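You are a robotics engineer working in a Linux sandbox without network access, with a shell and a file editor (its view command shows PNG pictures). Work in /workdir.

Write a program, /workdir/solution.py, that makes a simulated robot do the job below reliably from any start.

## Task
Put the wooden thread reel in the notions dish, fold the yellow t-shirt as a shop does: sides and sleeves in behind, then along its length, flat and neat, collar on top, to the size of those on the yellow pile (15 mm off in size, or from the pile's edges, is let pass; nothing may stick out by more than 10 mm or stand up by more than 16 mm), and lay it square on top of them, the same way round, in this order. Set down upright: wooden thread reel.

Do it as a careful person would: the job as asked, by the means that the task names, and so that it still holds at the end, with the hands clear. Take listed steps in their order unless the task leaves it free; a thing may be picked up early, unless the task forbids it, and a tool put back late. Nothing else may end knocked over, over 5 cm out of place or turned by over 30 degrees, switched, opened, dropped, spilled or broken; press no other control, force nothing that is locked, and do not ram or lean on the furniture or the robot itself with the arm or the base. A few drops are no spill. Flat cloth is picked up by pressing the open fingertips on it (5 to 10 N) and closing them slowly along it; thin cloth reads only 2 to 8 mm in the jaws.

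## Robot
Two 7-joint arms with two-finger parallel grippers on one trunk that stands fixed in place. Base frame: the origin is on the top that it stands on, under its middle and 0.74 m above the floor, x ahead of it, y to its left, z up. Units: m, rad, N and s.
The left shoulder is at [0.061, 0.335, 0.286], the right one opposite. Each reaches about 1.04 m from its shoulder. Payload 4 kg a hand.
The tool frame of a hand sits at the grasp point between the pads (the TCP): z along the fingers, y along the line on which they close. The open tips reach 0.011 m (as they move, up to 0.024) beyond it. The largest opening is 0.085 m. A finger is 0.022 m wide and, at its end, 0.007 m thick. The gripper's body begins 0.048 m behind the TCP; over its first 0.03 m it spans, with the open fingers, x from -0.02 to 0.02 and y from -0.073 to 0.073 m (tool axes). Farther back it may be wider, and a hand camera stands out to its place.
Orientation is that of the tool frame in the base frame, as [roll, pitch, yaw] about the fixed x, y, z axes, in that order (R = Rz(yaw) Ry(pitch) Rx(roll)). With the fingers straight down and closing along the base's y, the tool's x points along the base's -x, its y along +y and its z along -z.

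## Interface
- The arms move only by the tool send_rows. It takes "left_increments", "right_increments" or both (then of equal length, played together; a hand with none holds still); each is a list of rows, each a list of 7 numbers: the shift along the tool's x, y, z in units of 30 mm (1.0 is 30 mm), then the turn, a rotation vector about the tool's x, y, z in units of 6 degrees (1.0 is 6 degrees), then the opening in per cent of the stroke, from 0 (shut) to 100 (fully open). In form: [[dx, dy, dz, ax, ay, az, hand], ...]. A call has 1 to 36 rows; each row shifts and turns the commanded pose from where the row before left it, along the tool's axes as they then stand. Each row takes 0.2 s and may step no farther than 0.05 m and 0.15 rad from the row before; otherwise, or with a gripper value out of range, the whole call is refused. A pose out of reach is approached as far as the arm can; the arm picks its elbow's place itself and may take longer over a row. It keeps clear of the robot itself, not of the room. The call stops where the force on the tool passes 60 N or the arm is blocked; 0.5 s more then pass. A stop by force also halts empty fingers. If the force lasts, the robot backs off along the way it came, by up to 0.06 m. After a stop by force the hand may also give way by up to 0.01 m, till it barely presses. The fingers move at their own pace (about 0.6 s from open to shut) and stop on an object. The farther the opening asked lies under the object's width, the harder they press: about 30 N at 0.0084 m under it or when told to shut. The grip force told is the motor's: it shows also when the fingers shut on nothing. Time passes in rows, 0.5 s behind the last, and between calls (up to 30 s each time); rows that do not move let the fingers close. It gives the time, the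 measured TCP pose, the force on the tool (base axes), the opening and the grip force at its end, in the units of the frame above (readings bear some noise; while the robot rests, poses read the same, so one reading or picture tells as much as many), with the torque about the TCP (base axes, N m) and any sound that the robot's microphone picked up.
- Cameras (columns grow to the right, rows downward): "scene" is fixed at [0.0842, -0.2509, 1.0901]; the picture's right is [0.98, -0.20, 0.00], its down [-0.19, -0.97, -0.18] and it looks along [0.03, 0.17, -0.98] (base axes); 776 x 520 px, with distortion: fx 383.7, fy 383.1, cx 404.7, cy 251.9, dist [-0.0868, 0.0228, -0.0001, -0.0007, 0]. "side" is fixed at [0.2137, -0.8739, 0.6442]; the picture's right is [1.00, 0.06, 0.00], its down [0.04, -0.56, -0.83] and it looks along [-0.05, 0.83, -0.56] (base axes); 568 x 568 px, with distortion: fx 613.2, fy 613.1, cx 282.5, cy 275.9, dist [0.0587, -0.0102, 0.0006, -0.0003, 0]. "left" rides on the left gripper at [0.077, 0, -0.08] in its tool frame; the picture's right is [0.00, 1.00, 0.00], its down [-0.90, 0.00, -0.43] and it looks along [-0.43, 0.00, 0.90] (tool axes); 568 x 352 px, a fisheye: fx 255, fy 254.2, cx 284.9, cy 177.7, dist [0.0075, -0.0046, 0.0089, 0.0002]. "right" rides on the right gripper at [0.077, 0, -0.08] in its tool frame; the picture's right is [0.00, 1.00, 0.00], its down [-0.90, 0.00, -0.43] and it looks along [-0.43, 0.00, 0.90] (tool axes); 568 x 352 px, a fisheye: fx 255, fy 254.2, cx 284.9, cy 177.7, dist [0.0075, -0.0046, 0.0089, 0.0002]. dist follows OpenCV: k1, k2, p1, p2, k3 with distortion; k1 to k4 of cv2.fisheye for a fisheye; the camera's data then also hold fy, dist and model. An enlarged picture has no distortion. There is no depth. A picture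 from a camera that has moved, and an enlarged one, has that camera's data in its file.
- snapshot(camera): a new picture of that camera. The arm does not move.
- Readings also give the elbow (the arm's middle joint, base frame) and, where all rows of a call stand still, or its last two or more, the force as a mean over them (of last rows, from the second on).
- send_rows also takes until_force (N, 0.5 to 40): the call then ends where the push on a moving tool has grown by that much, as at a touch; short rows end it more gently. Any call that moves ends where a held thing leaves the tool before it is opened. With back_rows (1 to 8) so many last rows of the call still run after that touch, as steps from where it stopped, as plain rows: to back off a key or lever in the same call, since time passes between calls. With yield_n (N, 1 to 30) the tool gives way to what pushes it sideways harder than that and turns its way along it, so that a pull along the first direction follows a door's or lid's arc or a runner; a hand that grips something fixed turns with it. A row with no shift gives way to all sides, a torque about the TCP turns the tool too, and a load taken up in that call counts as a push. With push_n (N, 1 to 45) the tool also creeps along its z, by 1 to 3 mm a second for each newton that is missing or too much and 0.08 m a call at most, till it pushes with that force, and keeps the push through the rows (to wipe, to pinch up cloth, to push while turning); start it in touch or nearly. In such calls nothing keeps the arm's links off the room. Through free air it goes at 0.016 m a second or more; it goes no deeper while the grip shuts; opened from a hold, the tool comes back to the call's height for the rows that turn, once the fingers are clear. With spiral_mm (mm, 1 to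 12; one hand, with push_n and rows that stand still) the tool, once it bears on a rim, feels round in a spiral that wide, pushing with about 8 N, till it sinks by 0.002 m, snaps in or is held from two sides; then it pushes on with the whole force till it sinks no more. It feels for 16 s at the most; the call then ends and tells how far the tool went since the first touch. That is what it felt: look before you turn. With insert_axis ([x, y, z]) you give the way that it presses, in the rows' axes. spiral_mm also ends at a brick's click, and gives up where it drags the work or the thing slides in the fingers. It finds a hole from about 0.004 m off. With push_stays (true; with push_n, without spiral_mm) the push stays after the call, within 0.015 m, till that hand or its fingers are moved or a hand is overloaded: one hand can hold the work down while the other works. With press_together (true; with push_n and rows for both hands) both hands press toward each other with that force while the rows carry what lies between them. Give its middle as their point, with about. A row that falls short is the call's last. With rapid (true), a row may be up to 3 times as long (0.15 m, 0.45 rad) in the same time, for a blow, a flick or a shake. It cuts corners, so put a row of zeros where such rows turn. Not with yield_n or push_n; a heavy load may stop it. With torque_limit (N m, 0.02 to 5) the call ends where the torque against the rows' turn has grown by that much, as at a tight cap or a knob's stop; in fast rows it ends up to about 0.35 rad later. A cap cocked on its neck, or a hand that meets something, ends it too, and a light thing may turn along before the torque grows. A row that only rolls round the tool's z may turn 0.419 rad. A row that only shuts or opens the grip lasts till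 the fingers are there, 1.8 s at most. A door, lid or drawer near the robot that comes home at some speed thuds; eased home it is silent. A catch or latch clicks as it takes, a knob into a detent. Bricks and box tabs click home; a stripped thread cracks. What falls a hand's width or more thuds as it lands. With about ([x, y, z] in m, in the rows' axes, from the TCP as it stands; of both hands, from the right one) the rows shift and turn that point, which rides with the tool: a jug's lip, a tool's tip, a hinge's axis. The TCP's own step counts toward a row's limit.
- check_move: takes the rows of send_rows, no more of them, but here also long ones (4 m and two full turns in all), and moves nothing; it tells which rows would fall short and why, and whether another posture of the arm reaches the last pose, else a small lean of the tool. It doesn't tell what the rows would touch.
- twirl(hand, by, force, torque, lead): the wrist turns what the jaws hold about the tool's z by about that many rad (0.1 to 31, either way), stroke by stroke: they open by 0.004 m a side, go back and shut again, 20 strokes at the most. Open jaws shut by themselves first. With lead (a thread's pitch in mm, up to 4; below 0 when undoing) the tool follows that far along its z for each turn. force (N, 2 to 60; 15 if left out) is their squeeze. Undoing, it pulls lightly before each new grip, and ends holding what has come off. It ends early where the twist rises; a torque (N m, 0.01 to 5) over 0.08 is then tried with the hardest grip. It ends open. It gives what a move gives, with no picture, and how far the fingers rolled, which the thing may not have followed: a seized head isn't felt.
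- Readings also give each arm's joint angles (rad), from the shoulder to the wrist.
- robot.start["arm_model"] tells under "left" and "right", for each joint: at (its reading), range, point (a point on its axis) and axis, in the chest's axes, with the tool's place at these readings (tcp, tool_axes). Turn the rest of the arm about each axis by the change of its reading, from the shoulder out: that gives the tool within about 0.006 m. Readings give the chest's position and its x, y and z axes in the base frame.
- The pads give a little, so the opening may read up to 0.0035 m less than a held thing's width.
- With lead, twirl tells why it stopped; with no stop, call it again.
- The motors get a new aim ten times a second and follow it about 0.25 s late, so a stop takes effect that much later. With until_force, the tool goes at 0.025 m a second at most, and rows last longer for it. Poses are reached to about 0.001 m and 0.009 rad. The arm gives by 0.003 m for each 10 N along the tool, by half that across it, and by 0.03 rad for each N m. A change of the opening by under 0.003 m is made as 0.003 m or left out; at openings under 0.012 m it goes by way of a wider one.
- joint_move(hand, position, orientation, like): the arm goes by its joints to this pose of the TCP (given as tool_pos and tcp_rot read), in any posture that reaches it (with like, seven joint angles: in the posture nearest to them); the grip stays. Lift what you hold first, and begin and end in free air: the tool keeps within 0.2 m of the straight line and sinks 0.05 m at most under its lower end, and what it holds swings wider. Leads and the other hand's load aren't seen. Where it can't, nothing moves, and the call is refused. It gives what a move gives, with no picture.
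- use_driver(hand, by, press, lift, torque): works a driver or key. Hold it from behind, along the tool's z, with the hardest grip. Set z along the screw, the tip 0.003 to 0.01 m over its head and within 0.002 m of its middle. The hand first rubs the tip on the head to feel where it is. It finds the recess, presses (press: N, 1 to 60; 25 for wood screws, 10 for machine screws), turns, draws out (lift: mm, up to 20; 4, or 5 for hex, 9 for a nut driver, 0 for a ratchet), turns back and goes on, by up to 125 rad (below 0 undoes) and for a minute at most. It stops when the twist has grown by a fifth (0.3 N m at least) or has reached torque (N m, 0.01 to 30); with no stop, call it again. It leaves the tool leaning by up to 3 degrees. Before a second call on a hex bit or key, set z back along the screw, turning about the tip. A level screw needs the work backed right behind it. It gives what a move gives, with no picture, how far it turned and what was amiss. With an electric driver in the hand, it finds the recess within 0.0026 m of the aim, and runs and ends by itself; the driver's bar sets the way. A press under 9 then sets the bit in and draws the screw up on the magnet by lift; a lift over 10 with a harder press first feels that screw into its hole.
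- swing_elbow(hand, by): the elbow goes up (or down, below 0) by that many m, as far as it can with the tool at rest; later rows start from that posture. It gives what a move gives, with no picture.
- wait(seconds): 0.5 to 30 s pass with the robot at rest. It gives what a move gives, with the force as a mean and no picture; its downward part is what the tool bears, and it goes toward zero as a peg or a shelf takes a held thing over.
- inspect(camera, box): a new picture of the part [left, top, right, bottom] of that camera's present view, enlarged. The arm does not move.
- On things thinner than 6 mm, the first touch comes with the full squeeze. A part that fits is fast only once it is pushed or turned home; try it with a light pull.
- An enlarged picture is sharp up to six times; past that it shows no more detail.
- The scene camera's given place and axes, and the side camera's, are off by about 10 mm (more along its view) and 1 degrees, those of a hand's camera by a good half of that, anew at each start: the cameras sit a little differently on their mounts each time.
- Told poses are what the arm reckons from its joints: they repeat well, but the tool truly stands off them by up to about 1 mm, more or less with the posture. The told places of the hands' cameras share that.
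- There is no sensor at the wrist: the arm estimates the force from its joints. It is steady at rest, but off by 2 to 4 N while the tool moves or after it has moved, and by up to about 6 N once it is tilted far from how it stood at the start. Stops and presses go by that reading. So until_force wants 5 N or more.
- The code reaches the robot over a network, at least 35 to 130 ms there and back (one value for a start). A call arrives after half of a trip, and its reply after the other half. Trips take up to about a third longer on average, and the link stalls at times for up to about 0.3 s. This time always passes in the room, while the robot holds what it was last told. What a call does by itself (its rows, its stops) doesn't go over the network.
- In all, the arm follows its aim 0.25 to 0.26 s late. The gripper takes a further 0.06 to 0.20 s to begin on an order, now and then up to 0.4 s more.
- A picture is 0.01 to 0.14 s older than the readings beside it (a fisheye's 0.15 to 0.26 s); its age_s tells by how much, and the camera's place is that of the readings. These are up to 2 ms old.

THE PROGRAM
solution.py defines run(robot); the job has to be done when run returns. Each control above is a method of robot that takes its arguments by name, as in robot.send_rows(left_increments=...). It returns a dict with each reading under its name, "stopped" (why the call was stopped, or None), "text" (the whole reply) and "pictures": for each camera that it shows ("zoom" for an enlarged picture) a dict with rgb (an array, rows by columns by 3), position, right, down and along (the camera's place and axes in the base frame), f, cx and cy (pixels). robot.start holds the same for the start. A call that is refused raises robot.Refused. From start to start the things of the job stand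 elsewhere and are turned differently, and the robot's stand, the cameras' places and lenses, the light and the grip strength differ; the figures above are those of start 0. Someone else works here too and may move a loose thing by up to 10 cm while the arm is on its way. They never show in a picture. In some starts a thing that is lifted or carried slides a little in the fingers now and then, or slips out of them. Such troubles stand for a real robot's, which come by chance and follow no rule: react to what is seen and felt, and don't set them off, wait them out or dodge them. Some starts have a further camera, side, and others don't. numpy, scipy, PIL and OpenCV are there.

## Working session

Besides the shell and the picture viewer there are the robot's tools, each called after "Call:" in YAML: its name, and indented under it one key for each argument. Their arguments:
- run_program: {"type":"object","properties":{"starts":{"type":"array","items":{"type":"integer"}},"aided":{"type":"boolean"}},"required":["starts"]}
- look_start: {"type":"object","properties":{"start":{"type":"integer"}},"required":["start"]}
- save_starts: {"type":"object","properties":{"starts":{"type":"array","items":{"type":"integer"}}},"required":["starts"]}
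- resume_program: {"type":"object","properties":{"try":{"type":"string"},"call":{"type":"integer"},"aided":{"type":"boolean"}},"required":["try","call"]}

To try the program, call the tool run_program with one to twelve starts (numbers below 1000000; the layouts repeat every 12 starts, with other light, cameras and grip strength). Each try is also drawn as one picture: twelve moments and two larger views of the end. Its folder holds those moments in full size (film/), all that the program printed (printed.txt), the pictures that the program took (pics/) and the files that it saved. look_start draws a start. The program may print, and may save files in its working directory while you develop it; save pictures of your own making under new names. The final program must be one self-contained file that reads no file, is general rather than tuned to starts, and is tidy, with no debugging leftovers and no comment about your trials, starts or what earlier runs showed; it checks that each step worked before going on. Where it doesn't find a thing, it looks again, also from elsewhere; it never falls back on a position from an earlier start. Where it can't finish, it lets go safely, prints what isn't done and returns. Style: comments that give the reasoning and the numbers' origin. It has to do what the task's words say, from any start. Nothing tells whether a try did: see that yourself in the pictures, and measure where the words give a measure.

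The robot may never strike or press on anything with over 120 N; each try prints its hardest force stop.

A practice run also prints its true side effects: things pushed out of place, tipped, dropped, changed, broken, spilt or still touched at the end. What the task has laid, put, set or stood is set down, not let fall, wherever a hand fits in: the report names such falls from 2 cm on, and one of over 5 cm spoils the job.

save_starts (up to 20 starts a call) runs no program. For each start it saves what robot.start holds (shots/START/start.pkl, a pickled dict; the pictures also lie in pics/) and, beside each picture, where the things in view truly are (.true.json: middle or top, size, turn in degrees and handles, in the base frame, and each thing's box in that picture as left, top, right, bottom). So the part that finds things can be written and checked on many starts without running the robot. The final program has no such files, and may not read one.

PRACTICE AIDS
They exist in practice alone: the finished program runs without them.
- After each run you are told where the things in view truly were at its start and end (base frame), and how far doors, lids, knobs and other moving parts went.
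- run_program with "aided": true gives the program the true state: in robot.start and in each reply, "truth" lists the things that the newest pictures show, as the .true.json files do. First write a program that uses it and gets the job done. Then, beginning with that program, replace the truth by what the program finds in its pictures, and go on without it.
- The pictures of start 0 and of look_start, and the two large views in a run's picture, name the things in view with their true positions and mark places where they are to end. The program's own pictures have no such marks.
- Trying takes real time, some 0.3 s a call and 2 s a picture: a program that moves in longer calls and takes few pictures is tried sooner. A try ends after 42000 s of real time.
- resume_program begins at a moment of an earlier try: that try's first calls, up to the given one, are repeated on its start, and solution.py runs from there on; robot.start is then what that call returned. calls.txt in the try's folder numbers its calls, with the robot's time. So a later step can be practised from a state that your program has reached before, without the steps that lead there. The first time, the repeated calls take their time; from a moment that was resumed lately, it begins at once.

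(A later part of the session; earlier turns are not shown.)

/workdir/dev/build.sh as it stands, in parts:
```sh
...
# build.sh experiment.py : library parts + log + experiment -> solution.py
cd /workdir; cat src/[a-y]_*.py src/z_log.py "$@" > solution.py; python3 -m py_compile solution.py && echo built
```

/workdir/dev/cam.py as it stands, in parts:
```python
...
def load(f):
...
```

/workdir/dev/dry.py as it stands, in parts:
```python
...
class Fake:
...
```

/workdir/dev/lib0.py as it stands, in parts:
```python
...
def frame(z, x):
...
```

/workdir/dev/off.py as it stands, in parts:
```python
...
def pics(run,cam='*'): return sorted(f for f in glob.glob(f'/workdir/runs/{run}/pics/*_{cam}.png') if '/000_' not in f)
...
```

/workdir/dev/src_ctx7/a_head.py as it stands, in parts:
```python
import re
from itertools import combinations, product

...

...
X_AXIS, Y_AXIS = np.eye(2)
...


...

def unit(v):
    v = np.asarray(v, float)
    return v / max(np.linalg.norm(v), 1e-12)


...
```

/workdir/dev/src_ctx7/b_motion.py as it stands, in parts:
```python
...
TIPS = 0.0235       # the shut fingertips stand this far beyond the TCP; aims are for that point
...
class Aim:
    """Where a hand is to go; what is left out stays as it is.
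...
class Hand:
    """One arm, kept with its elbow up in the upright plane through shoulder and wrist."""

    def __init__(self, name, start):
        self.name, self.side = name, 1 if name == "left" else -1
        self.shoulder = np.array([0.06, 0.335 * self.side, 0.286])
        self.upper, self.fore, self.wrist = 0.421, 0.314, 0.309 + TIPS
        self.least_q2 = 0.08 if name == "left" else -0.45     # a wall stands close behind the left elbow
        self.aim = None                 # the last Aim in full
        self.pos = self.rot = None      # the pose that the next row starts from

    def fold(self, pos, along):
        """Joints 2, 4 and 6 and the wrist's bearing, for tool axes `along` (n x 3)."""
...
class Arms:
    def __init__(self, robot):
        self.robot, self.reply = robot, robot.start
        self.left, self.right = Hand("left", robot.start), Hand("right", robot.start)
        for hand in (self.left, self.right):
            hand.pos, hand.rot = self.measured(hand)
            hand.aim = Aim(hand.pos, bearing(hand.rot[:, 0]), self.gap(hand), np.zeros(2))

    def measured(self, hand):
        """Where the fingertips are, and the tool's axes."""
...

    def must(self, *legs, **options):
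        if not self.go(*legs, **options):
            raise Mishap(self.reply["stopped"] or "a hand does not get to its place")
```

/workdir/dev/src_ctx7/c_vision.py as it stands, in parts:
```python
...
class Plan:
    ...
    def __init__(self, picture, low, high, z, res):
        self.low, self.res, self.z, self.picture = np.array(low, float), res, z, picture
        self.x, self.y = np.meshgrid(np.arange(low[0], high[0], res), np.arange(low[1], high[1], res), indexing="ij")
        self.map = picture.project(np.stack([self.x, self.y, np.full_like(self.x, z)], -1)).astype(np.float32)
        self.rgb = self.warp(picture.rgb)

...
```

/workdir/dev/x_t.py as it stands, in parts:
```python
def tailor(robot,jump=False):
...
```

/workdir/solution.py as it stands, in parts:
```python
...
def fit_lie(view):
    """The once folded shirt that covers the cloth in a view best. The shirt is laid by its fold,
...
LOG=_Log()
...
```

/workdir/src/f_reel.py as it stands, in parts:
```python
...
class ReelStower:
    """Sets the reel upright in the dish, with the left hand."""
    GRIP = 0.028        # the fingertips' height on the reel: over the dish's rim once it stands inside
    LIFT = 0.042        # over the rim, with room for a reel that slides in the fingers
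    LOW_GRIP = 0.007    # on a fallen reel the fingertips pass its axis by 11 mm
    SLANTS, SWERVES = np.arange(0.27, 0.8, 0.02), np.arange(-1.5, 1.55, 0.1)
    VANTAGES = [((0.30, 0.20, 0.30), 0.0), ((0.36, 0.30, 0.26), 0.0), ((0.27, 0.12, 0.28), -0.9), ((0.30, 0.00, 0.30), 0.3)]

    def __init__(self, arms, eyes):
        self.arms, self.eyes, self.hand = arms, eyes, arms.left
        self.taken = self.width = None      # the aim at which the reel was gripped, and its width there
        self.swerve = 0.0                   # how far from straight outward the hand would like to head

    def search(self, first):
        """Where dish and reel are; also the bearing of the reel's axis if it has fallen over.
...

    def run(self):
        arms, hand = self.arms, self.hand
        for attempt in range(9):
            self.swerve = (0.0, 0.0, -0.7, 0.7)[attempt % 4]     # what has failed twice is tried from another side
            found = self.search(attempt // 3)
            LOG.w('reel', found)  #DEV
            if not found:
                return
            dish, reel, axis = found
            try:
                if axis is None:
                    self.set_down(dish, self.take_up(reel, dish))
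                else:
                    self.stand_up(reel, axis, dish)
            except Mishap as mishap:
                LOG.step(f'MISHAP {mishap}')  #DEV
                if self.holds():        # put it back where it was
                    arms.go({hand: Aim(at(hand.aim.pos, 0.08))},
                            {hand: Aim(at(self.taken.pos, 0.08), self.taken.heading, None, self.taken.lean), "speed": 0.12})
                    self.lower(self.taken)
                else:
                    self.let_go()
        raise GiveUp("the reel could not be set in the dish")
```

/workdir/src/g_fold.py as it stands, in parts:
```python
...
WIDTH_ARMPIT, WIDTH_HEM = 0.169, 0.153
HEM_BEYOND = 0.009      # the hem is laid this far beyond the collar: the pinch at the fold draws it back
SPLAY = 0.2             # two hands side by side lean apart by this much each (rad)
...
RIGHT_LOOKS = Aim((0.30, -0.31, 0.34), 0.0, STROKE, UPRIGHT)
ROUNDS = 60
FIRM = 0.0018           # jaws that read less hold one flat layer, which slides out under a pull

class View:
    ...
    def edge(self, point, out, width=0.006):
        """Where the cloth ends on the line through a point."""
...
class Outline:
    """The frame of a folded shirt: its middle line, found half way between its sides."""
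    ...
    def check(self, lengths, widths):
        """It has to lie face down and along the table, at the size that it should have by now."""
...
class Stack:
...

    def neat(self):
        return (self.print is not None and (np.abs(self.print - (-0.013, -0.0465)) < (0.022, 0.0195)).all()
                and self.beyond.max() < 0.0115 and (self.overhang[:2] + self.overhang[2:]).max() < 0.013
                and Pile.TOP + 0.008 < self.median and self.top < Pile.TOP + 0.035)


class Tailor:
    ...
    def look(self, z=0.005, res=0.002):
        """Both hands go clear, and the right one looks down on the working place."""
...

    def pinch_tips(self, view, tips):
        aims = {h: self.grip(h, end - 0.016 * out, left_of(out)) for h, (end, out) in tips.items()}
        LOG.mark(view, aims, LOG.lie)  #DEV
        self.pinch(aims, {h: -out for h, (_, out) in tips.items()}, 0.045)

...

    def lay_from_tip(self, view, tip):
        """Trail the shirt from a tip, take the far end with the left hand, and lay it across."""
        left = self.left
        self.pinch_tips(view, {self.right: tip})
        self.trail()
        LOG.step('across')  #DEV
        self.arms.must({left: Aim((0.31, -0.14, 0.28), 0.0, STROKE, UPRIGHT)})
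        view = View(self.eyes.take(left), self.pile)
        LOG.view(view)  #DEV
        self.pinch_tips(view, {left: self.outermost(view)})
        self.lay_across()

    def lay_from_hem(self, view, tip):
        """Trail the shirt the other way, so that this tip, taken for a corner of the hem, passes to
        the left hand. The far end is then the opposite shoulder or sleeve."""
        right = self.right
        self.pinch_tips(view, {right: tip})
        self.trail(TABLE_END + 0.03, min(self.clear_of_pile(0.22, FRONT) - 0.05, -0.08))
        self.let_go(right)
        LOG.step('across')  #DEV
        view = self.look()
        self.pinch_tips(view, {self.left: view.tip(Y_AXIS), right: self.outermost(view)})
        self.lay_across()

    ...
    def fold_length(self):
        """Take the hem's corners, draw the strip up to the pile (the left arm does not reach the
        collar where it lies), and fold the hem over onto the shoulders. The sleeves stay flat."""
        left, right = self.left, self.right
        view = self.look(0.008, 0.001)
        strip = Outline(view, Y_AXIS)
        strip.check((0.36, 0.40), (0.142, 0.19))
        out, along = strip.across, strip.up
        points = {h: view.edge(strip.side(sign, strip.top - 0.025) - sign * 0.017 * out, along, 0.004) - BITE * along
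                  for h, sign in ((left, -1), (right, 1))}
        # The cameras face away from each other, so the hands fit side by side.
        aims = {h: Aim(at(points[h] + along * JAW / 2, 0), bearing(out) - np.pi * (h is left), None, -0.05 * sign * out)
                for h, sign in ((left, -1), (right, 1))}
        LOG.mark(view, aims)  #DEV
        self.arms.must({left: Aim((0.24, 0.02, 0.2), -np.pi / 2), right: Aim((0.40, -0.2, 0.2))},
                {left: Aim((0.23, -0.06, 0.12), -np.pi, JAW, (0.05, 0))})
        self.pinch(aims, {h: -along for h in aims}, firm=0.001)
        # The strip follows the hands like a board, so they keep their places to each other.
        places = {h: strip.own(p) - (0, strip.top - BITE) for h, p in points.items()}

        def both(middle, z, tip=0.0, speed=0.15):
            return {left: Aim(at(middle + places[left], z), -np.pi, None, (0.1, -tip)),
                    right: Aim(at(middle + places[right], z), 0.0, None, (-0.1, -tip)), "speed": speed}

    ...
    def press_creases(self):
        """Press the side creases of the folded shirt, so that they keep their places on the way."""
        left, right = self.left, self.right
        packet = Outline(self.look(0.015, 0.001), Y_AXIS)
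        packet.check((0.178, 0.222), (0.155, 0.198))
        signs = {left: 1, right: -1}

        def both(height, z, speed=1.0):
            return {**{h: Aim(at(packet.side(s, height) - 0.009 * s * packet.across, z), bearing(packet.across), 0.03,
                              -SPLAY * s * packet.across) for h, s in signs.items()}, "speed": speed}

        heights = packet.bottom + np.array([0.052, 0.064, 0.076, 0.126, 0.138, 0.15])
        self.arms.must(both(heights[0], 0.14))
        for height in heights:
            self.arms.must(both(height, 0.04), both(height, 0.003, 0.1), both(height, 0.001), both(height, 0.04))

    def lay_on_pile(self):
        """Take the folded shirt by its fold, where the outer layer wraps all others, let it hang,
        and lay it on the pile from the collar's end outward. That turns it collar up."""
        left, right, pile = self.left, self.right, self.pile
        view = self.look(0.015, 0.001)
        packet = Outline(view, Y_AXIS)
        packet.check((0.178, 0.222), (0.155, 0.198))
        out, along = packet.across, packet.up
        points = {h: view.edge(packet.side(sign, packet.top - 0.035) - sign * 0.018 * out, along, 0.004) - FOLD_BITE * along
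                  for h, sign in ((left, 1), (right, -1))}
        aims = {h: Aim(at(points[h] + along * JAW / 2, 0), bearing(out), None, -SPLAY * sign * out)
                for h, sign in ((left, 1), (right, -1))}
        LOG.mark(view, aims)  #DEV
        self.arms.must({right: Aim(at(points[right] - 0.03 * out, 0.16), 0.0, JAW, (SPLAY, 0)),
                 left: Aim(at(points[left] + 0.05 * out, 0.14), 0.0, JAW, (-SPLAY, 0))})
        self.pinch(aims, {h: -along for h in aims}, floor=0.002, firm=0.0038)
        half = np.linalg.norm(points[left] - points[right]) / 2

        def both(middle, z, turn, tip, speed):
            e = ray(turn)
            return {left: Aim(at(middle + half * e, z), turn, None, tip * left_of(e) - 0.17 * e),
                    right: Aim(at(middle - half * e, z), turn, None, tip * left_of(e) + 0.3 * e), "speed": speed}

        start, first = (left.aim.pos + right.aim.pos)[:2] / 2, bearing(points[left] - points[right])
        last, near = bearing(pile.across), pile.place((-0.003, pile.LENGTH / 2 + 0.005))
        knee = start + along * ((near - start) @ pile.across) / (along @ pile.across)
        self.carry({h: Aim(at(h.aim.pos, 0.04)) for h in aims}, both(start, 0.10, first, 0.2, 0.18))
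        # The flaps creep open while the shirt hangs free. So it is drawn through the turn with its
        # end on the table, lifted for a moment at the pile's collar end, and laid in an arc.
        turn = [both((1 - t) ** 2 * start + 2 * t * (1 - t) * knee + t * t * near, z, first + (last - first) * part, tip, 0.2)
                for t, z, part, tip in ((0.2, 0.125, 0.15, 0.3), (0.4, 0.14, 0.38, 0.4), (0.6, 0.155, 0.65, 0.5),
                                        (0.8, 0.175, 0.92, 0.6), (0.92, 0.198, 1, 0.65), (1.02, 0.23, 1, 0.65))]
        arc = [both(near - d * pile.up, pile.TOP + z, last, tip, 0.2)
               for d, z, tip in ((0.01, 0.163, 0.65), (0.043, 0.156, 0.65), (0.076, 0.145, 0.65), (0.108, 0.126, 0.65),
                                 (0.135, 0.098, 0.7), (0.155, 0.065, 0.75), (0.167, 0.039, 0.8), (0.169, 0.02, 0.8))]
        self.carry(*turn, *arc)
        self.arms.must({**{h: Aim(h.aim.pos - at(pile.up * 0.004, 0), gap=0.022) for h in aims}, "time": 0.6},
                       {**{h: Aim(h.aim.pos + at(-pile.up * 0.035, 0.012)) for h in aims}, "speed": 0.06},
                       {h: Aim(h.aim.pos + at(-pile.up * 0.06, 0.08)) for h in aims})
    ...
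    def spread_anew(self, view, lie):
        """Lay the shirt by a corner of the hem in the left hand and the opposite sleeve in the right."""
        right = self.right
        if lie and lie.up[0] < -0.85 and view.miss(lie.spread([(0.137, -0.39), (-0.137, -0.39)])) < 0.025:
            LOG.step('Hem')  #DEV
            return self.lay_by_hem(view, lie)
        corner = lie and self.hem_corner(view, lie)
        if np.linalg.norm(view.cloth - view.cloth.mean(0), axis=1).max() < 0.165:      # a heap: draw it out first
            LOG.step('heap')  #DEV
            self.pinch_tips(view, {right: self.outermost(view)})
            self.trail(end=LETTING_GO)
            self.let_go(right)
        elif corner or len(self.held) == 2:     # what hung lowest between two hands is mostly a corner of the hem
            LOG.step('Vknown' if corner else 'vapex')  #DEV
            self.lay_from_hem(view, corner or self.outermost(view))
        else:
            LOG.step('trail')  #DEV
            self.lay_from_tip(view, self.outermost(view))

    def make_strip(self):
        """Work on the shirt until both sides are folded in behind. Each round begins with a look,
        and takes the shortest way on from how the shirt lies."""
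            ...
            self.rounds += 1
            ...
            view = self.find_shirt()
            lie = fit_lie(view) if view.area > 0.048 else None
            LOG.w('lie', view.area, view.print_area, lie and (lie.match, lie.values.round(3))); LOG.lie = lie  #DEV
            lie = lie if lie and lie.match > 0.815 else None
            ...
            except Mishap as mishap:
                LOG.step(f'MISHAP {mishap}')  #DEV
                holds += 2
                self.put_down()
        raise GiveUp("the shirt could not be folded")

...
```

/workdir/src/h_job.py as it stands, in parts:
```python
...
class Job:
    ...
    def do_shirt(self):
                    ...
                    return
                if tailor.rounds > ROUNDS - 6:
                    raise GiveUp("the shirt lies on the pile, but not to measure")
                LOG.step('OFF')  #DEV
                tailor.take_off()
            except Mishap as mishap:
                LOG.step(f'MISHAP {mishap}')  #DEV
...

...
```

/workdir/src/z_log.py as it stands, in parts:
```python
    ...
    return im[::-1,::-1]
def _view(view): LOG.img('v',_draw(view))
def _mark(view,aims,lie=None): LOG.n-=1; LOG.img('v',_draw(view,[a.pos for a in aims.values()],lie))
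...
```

```bash
cd /workdir; python3 - <<'E'
def sub(f,*pairs):
    s=open(f).read()
    for a,b in pairs:
        assert s.count(a)==1,(f,a,s.count(a))
        s=s.replace(a,b)
    open(f,'w').write(s)

sub('src/a_head.py',('import re\n','''"""Puts the thread reel in the notions dish, folds the t-shirt and lays it on the pile.

All is found with the hands' cameras, whose seats are first measured on the table's grain.

The reel is taken by the left hand and set down upright by touch.

The shirt is spread by taking hold anew of what hung lowest, until its outline matches a shirt
with a single fold. From there each round looks, and takes the shortest way on: hold it by a
side, so that it falls open; hold it along a crease, which turns it over with one side folded in;
fold the other side in; fold the hem over. Carried by that fold, it comes to lie collar up on the
pile, where it is patted flat and measured. What has not come out to measure is done anew.

Lengths are in m, angles in rad, places in the base frame. The robot's measures are those of its
description and its arm model; the table's and the things' are their sizes in the cameras' pictures.
"""
import re
'''))
sub('src/b_motion.py',
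 ('def __init__(self, name, start):','def __init__(self, name):'),
 ('Hand("left", robot.start), Hand("right", robot.start)','Hand("left"), Hand("right")'),
 ('self.upper, self.fore, self.wrist = 0.421, 0.314, 0.309 + TIPS\n','self.upper, self.fore, self.wrist = 0.421, 0.314, 0.309 + TIPS      # from joint to joint\n'),
 ('''    def must(self, *legs, **options):
''','''    def must(self, *legs, **options):
        """As go, for a move without which the step makes no sense."""
'''))
sub('src/g_fold.py',
 ('ROUNDS = 60\n','ROUNDS = 60             # looks at the loose shirt; from a heap to a strip takes about six\n'),
 ('''    def neat(self):
        return (''','''    def neat(self):
        """The task's limits: 10 mm over an edge (a picture shows 1 to 3 mm more), 15 mm in size, and
        16 mm over a folded shirt's thickness of 20 mm. The print shows that it lies face up, the
        right way round, and with neither end drawn back from the pile's edge."""
        return ('''),
 ('''        self.arms.must({left: Aim((0.24, 0.02, 0.2), -np.pi / 2), right: Aim((0.40, -0.2, 0.2))},
                {left''','''        self.arms.must({left: Aim((0.24, 0.02, 0.2), -np.pi / 2), right: Aim((0.40, -0.2, 0.2))},
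                       {left'''),
 ('''(SPLAY, 0)),
                 left: Aim''','''(SPLAY, 0)),
                        left: Aim'''),
 ('''        strip.check((0.36, 0.40), (0.142, 0.19))
''','''        strip.check(*STRIP_SIZE)
'''),
 ('''        packet = Outline(self.look(0.015, 0.001), Y_AXIS)
        packet.check((0.178, 0.222), (0.155, 0.198))
''','''        packet = Outline(self.look(0.015, 0.001), Y_AXIS)
        packet.check(*PACKET_SIZE)
'''),
 ('''        packet = Outline(view, Y_AXIS)
        packet.check((0.178, 0.222), (0.155, 0.198))
''','''        packet = Outline(view, Y_AXIS)
        packet.check(*PACKET_SIZE)
'''),
 ('''HEM_BEYOND = 0.009 ''','''# The lengths and widths between which the shirt has to lie with its sides folded in, and fully folded.
STRIP_SIZE, PACKET_SIZE = ((0.36, 0.40), (0.142, 0.19)), ((0.178, 0.222), (0.155, 0.198))
HEM_BEYOND = 0.009 '''),
 ('''        heights = packet.bottom + np.array([0.052, 0.064, 0.076, 0.126, 0.138, 0.15])
''','''        heights = packet.bottom + np.array([0.052, 0.064, 0.076, 0.126, 0.138, 0.15])      # at the shoulders and the armpits
'''),
 ('''        # The flaps creep open while the shirt hangs free. So it is drawn through the turn with its
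        # end on the table, lifted for a moment at the pile's collar end, and laid in an arc.
''','''        # The flaps creep open while the shirt hangs free. So it is drawn through the turn with its
        # end on the table, lifted for a moment at the pile's collar end, and laid in an arc about
        # that end, whose radius is the length from the pinch to the collar.
'''),
 ('''            lie = fit_lie(view) if view.area > 0.048 else None
''','''            lie = fit_lie(view) if view.area > 0.048 else None      # folded in half, the shirt covers 0.06 m2
'''),
 ('''                LOG.step(f'MISHAP {mishap}')  #DEV
''','''                LOG.step(f'MISHAP {mishap}')  #DEV
                report(mishap)
'''))
sub('src/f_reel.py',('''                LOG.step(f'MISHAP {mishap}')  #DEV
''','''                LOG.step(f'MISHAP {mishap}')  #DEV
                report(mishap)
'''),
('''    VANTAGES = [''','''    # Places and headings of the hand from which its camera sees the table's left half.
    VANTAGES = ['''),
('''    def run(self):
        arms, hand = self.arms, self.hand
''','''    def run(self):
        """Go on until a look shows the reel standing in the dish."""
        arms, hand = self.arms, self.hand
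'''))
sub('src/h_job.py',('''                LOG.step(f'MISHAP {mishap}')  #DEV
''','''                LOG.step(f'MISHAP {mishap}')  #DEV
                report(mishap)
'''),
('''                LOG.step('OFF')  #DEV
''','''                LOG.step('OFF')  #DEV
                report("the shirt does not lie on the pile to measure")
'''),
('''                if tailor.rounds > ROUNDS - 6:
''','''                if tailor.rounds > ROUNDS - 6:      # too few are left to fold it again
'''))
sub('src/a_head.py',('''def unit(v):''','''def report(trouble):
    print(f"Trying again: {trouble}.")


def unit(v):'''))
E
cat > dev/final.sh <<'E'
#!/bin/bash
# final.sh : the library parts without dev lines -> solution.py
cd /workdir; cat src/[a-y]_*.py | grep -v '#DEV$' > solution.py; python3 -m py_compile solution.py && echo built
grep -n 'LOG\|DEV\|truth' solution.py; awk 'length>140{print FILENAME": "FNR": "length}' solution.py; wc -l solution.py
E
chmod +x dev/final.sh; dev/final.sh; python3 -m pyflakes solution.py 2>&1 | head; python3 - <<'E'
import ast,re
src=open('/workdir/solution.py').read(); t=ast.parse(src)
# unused locals / args / functions
for f in ast.walk(t):
    if isinstance(f,ast.FunctionDef):
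        st={n.id for n in ast.walk(f) if isinstance(n,ast.Name) and isinstance(n.ctx,ast.Store)}|{a.arg for a in f.args.args}
        ld={n.id for n in ast.walk(f) if isinstance(n,ast.Name) and isinstance(n.ctx,ast.Load)}
        u=st-ld-{'_','self'}
        if u: print(f.name,u)
        if len(re.findall(r'\b'+f.name+r'\b',src))==1: print('unused def',f.name)
for n in set(re.findall(r'\b[A-Z_]{3,}\b',src)):
    if len(re.findall(r'\b'+n+r'\b',src))==1: print('const once',n)
for n in set(re.findall(r'self\.(\w+)',src)):
    if len(re.findall(r'\.'+n+r'\b',src))==1 and not re.search(r'def '+n+r'\b',src) and not n.isupper(): print('attr once',n)
import numpy as np
ns={}; exec(src,ns); P=ns['SHIRT']; print(0.5*abs(np.dot(P[:,0],np.roll(P[:,1],1))-np.dot(P[:,1],np.roll(P[:,0],1))))
E
```

```text
built
1630 solution.py
python3.13: No module named pyflakes
pinch_tips {'view'}
const once MORPH_GRADIENT
const once MORPH_ELLIPSE
const once CHAIN_APPROX_NONE
const once RETR_EXTERNAL
attr once z
0.11647000000000002
```

```bash
cd /workdir; python3 - <<'E'
s=open('src/g_fold.py').read()
s=s.replace("def pinch_tips(self, view, tips):","def pinch_tips(self, tips):").replace("self.pinch_tips(view, ","self.pinch_tips(").replace("LOG.mark(view, aims, LOG.lie)","LOG.mark(LOG.last, aims, LOG.lie)")
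s=s.replace("def lay_from_tip(self, view, tip):","def lay_from_tip(self, tip):").replace("def lay_from_hem(self, view, tip):","def lay_from_hem(self, tip):")
s=s.replace("self.lay_from_hem(view, corner","self.lay_from_hem(corner").replace("self.lay_from_tip(view, self","self.lay_from_tip(self")
open('src/g_fold.py','w').write(s)
s=open('src/z_log.py').read(); s=s.replace("def _view(view): LOG.img","def _view(view): LOG.last=view; LOG.img"); open('src/z_log.py','w').write(s)
s=open('src/c_vision.py').read(); s=s.replace("self.low, self.res, self.z, self.picture = np.array(low, float), res, z, picture","self.low, self.res, self.picture = np.array(low, float), res, picture"); open('src/c_vision.py','w').write(s)
E
grep -n "plan\.z\b" src/*.py; dev/final.sh; grep -n "pinch_tips\|lay_from_" solution.py; cat dev/t12.py | head -40
```

```text
built
1630 solution.py
1170:    def pinch_tips(self, tips):
1189:    def lay_from_tip(self, tip):
1192:        self.pinch_tips({self.right: tip})
1196:        self.pinch_tips({left: self.outermost(view)})
1199:    def lay_from_hem(self, tip):
1203:        self.pinch_tips({right: tip})
1207:        self.pinch_tips({self.left: view.tip(Y_AXIS), right: self.outermost(view)})
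1454:            self.pinch_tips({right: self.outermost(view)})
1458:            self.lay_from_hem(corner or self.outermost(view))
1460:            self.lay_from_tip(self.outermost(view))
exec(open('/workdir/dev/fin2.py').read().split("if __na"+"me__=='__main__':\n  ims")[0])
import tempfile,itertools
sys.path.insert(0,'/workdir/dev'); from dry import Fake
Fake.check_move=lambda s,**k:{'text':'every row is in reach'}
os.chdir(tempfile.mkdtemp())
def job(run,fs):
    r=Fake(pic=fs[0]); it=itertools.cycle([raw(f+'.png') for f in fs]); r.snapshot=lambda camera:{**r.r,'pictures':{camera:next(it)}}
    J=Job(r); J.arms.jump(J.arms.left,LEFT_WAITS); J.arms.jump(J.arms.right,RIGHT_LOOKS); J.tailor.pile=pile_of(run); J.eyes.seats[J.arms.right]=seat_of(run); return J
for run,n in [a.split(':') for a in sys.argv[1:]]:
    J=job(run,[f'/workdir/runs/{run}/pics/{n}_right']); T=J.tailor
    v=T.look(); lie=fit_lie(v); print(lie.values,lie.match); LOG.lie=lie; T.spread_anew(v,lie)
os.system("cut -c1-150 log.txt")
```

```bash
cd /workdir; cat > dev/t16.py <<'E'
# dry run of solution.py on the recorded pictures of a run (in order)
import sys,glob,importlib.util,numpy as np,time
sys.path.insert(0,'/workdir/dev'); from dry import Fake; from cam import load
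import json,cv2
spec=importlib.util.spec_from_file_location('sol','/workdir/solution.py'); m=importlib.util.module_from_spec(spec); spec.loader.exec_module(m)
fs=sorted(f for f in glob.glob(f'/workdir/runs/{sys.argv[1]}/pics/*.png') if 'zoom' not in f and not f.split('/')[-1].startswith('000'))
class F(Fake):
    def check_move(s,**k): return {'text':'every row is in reach'}
    def send_rows(s,**k):
        r=Fake.send_rows(s,**k)
        for h in ('left','right'):
            r[h+'_grasp_force']=20
            if h=='left' and s.n<9 and abs(r[h+'_finger_gap']-0.030)<0.001: r[h+'_finger_gap']=0.035
        r['stopped']=None; return r
    def snapshot(s,camera):
        while s.skip and s.skip[0]==s.n: s.skip.pop(0); s.n+=3
        f=fs[s.n]; s.n+=1
        assert camera in f,(camera,f)
        d=json.load(open(f[:-4]+'.json')); d['rgb']=cv2.imread(f)[:,:,::-1].copy()
        for k in ('position','right','down','along'): d[k]=np.array(d[k])
        print(f.split('/')[-1][:-4],end=' ',flush=True); return {**s.r,'pictures':{camera:d}}
r=F(pic=fs[0][:-4]); r.n=0; r.skip=[int(a) for a in sys.argv[2:]]; t=time.time(); m.run(r); print('\nused',r.n,'of',len(fs),r.r['clock'],time.time()-t)
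E
grep -c "^    T \[" runs/045_start51/log.txt; awk '/^    T \[/{n++} /^N laid/{print n}' runs/045_start51/log.txt; python3 dev/t16.py 045_start51 $(( $(awk '/^    T \[/{n++} /^N laid/{print n}' runs/045_start51/log.txt) - 3 ))
```

```text
36
32
006_left 010_left 013_left 017_left 021_left 024_left 033_left 040_left 045_right 049_right 052_right 056_right 059_right 063_right 066_right 071_right 083_right 094_left 108_right 122_right 139_right 153_right 166_right 175_right 183_right 195_right 199_right 202_right 207_right 242_right 246_right 249_right 253_left 
used 36 of 36 291.0000000000001 7.038042306900024
```

```bash
cd /workdir; cp solution.py dev/final_047.py; rm -rf dev/src_ctx8; cp -r src dev/src_ctx8
```

```text
(no output)
```

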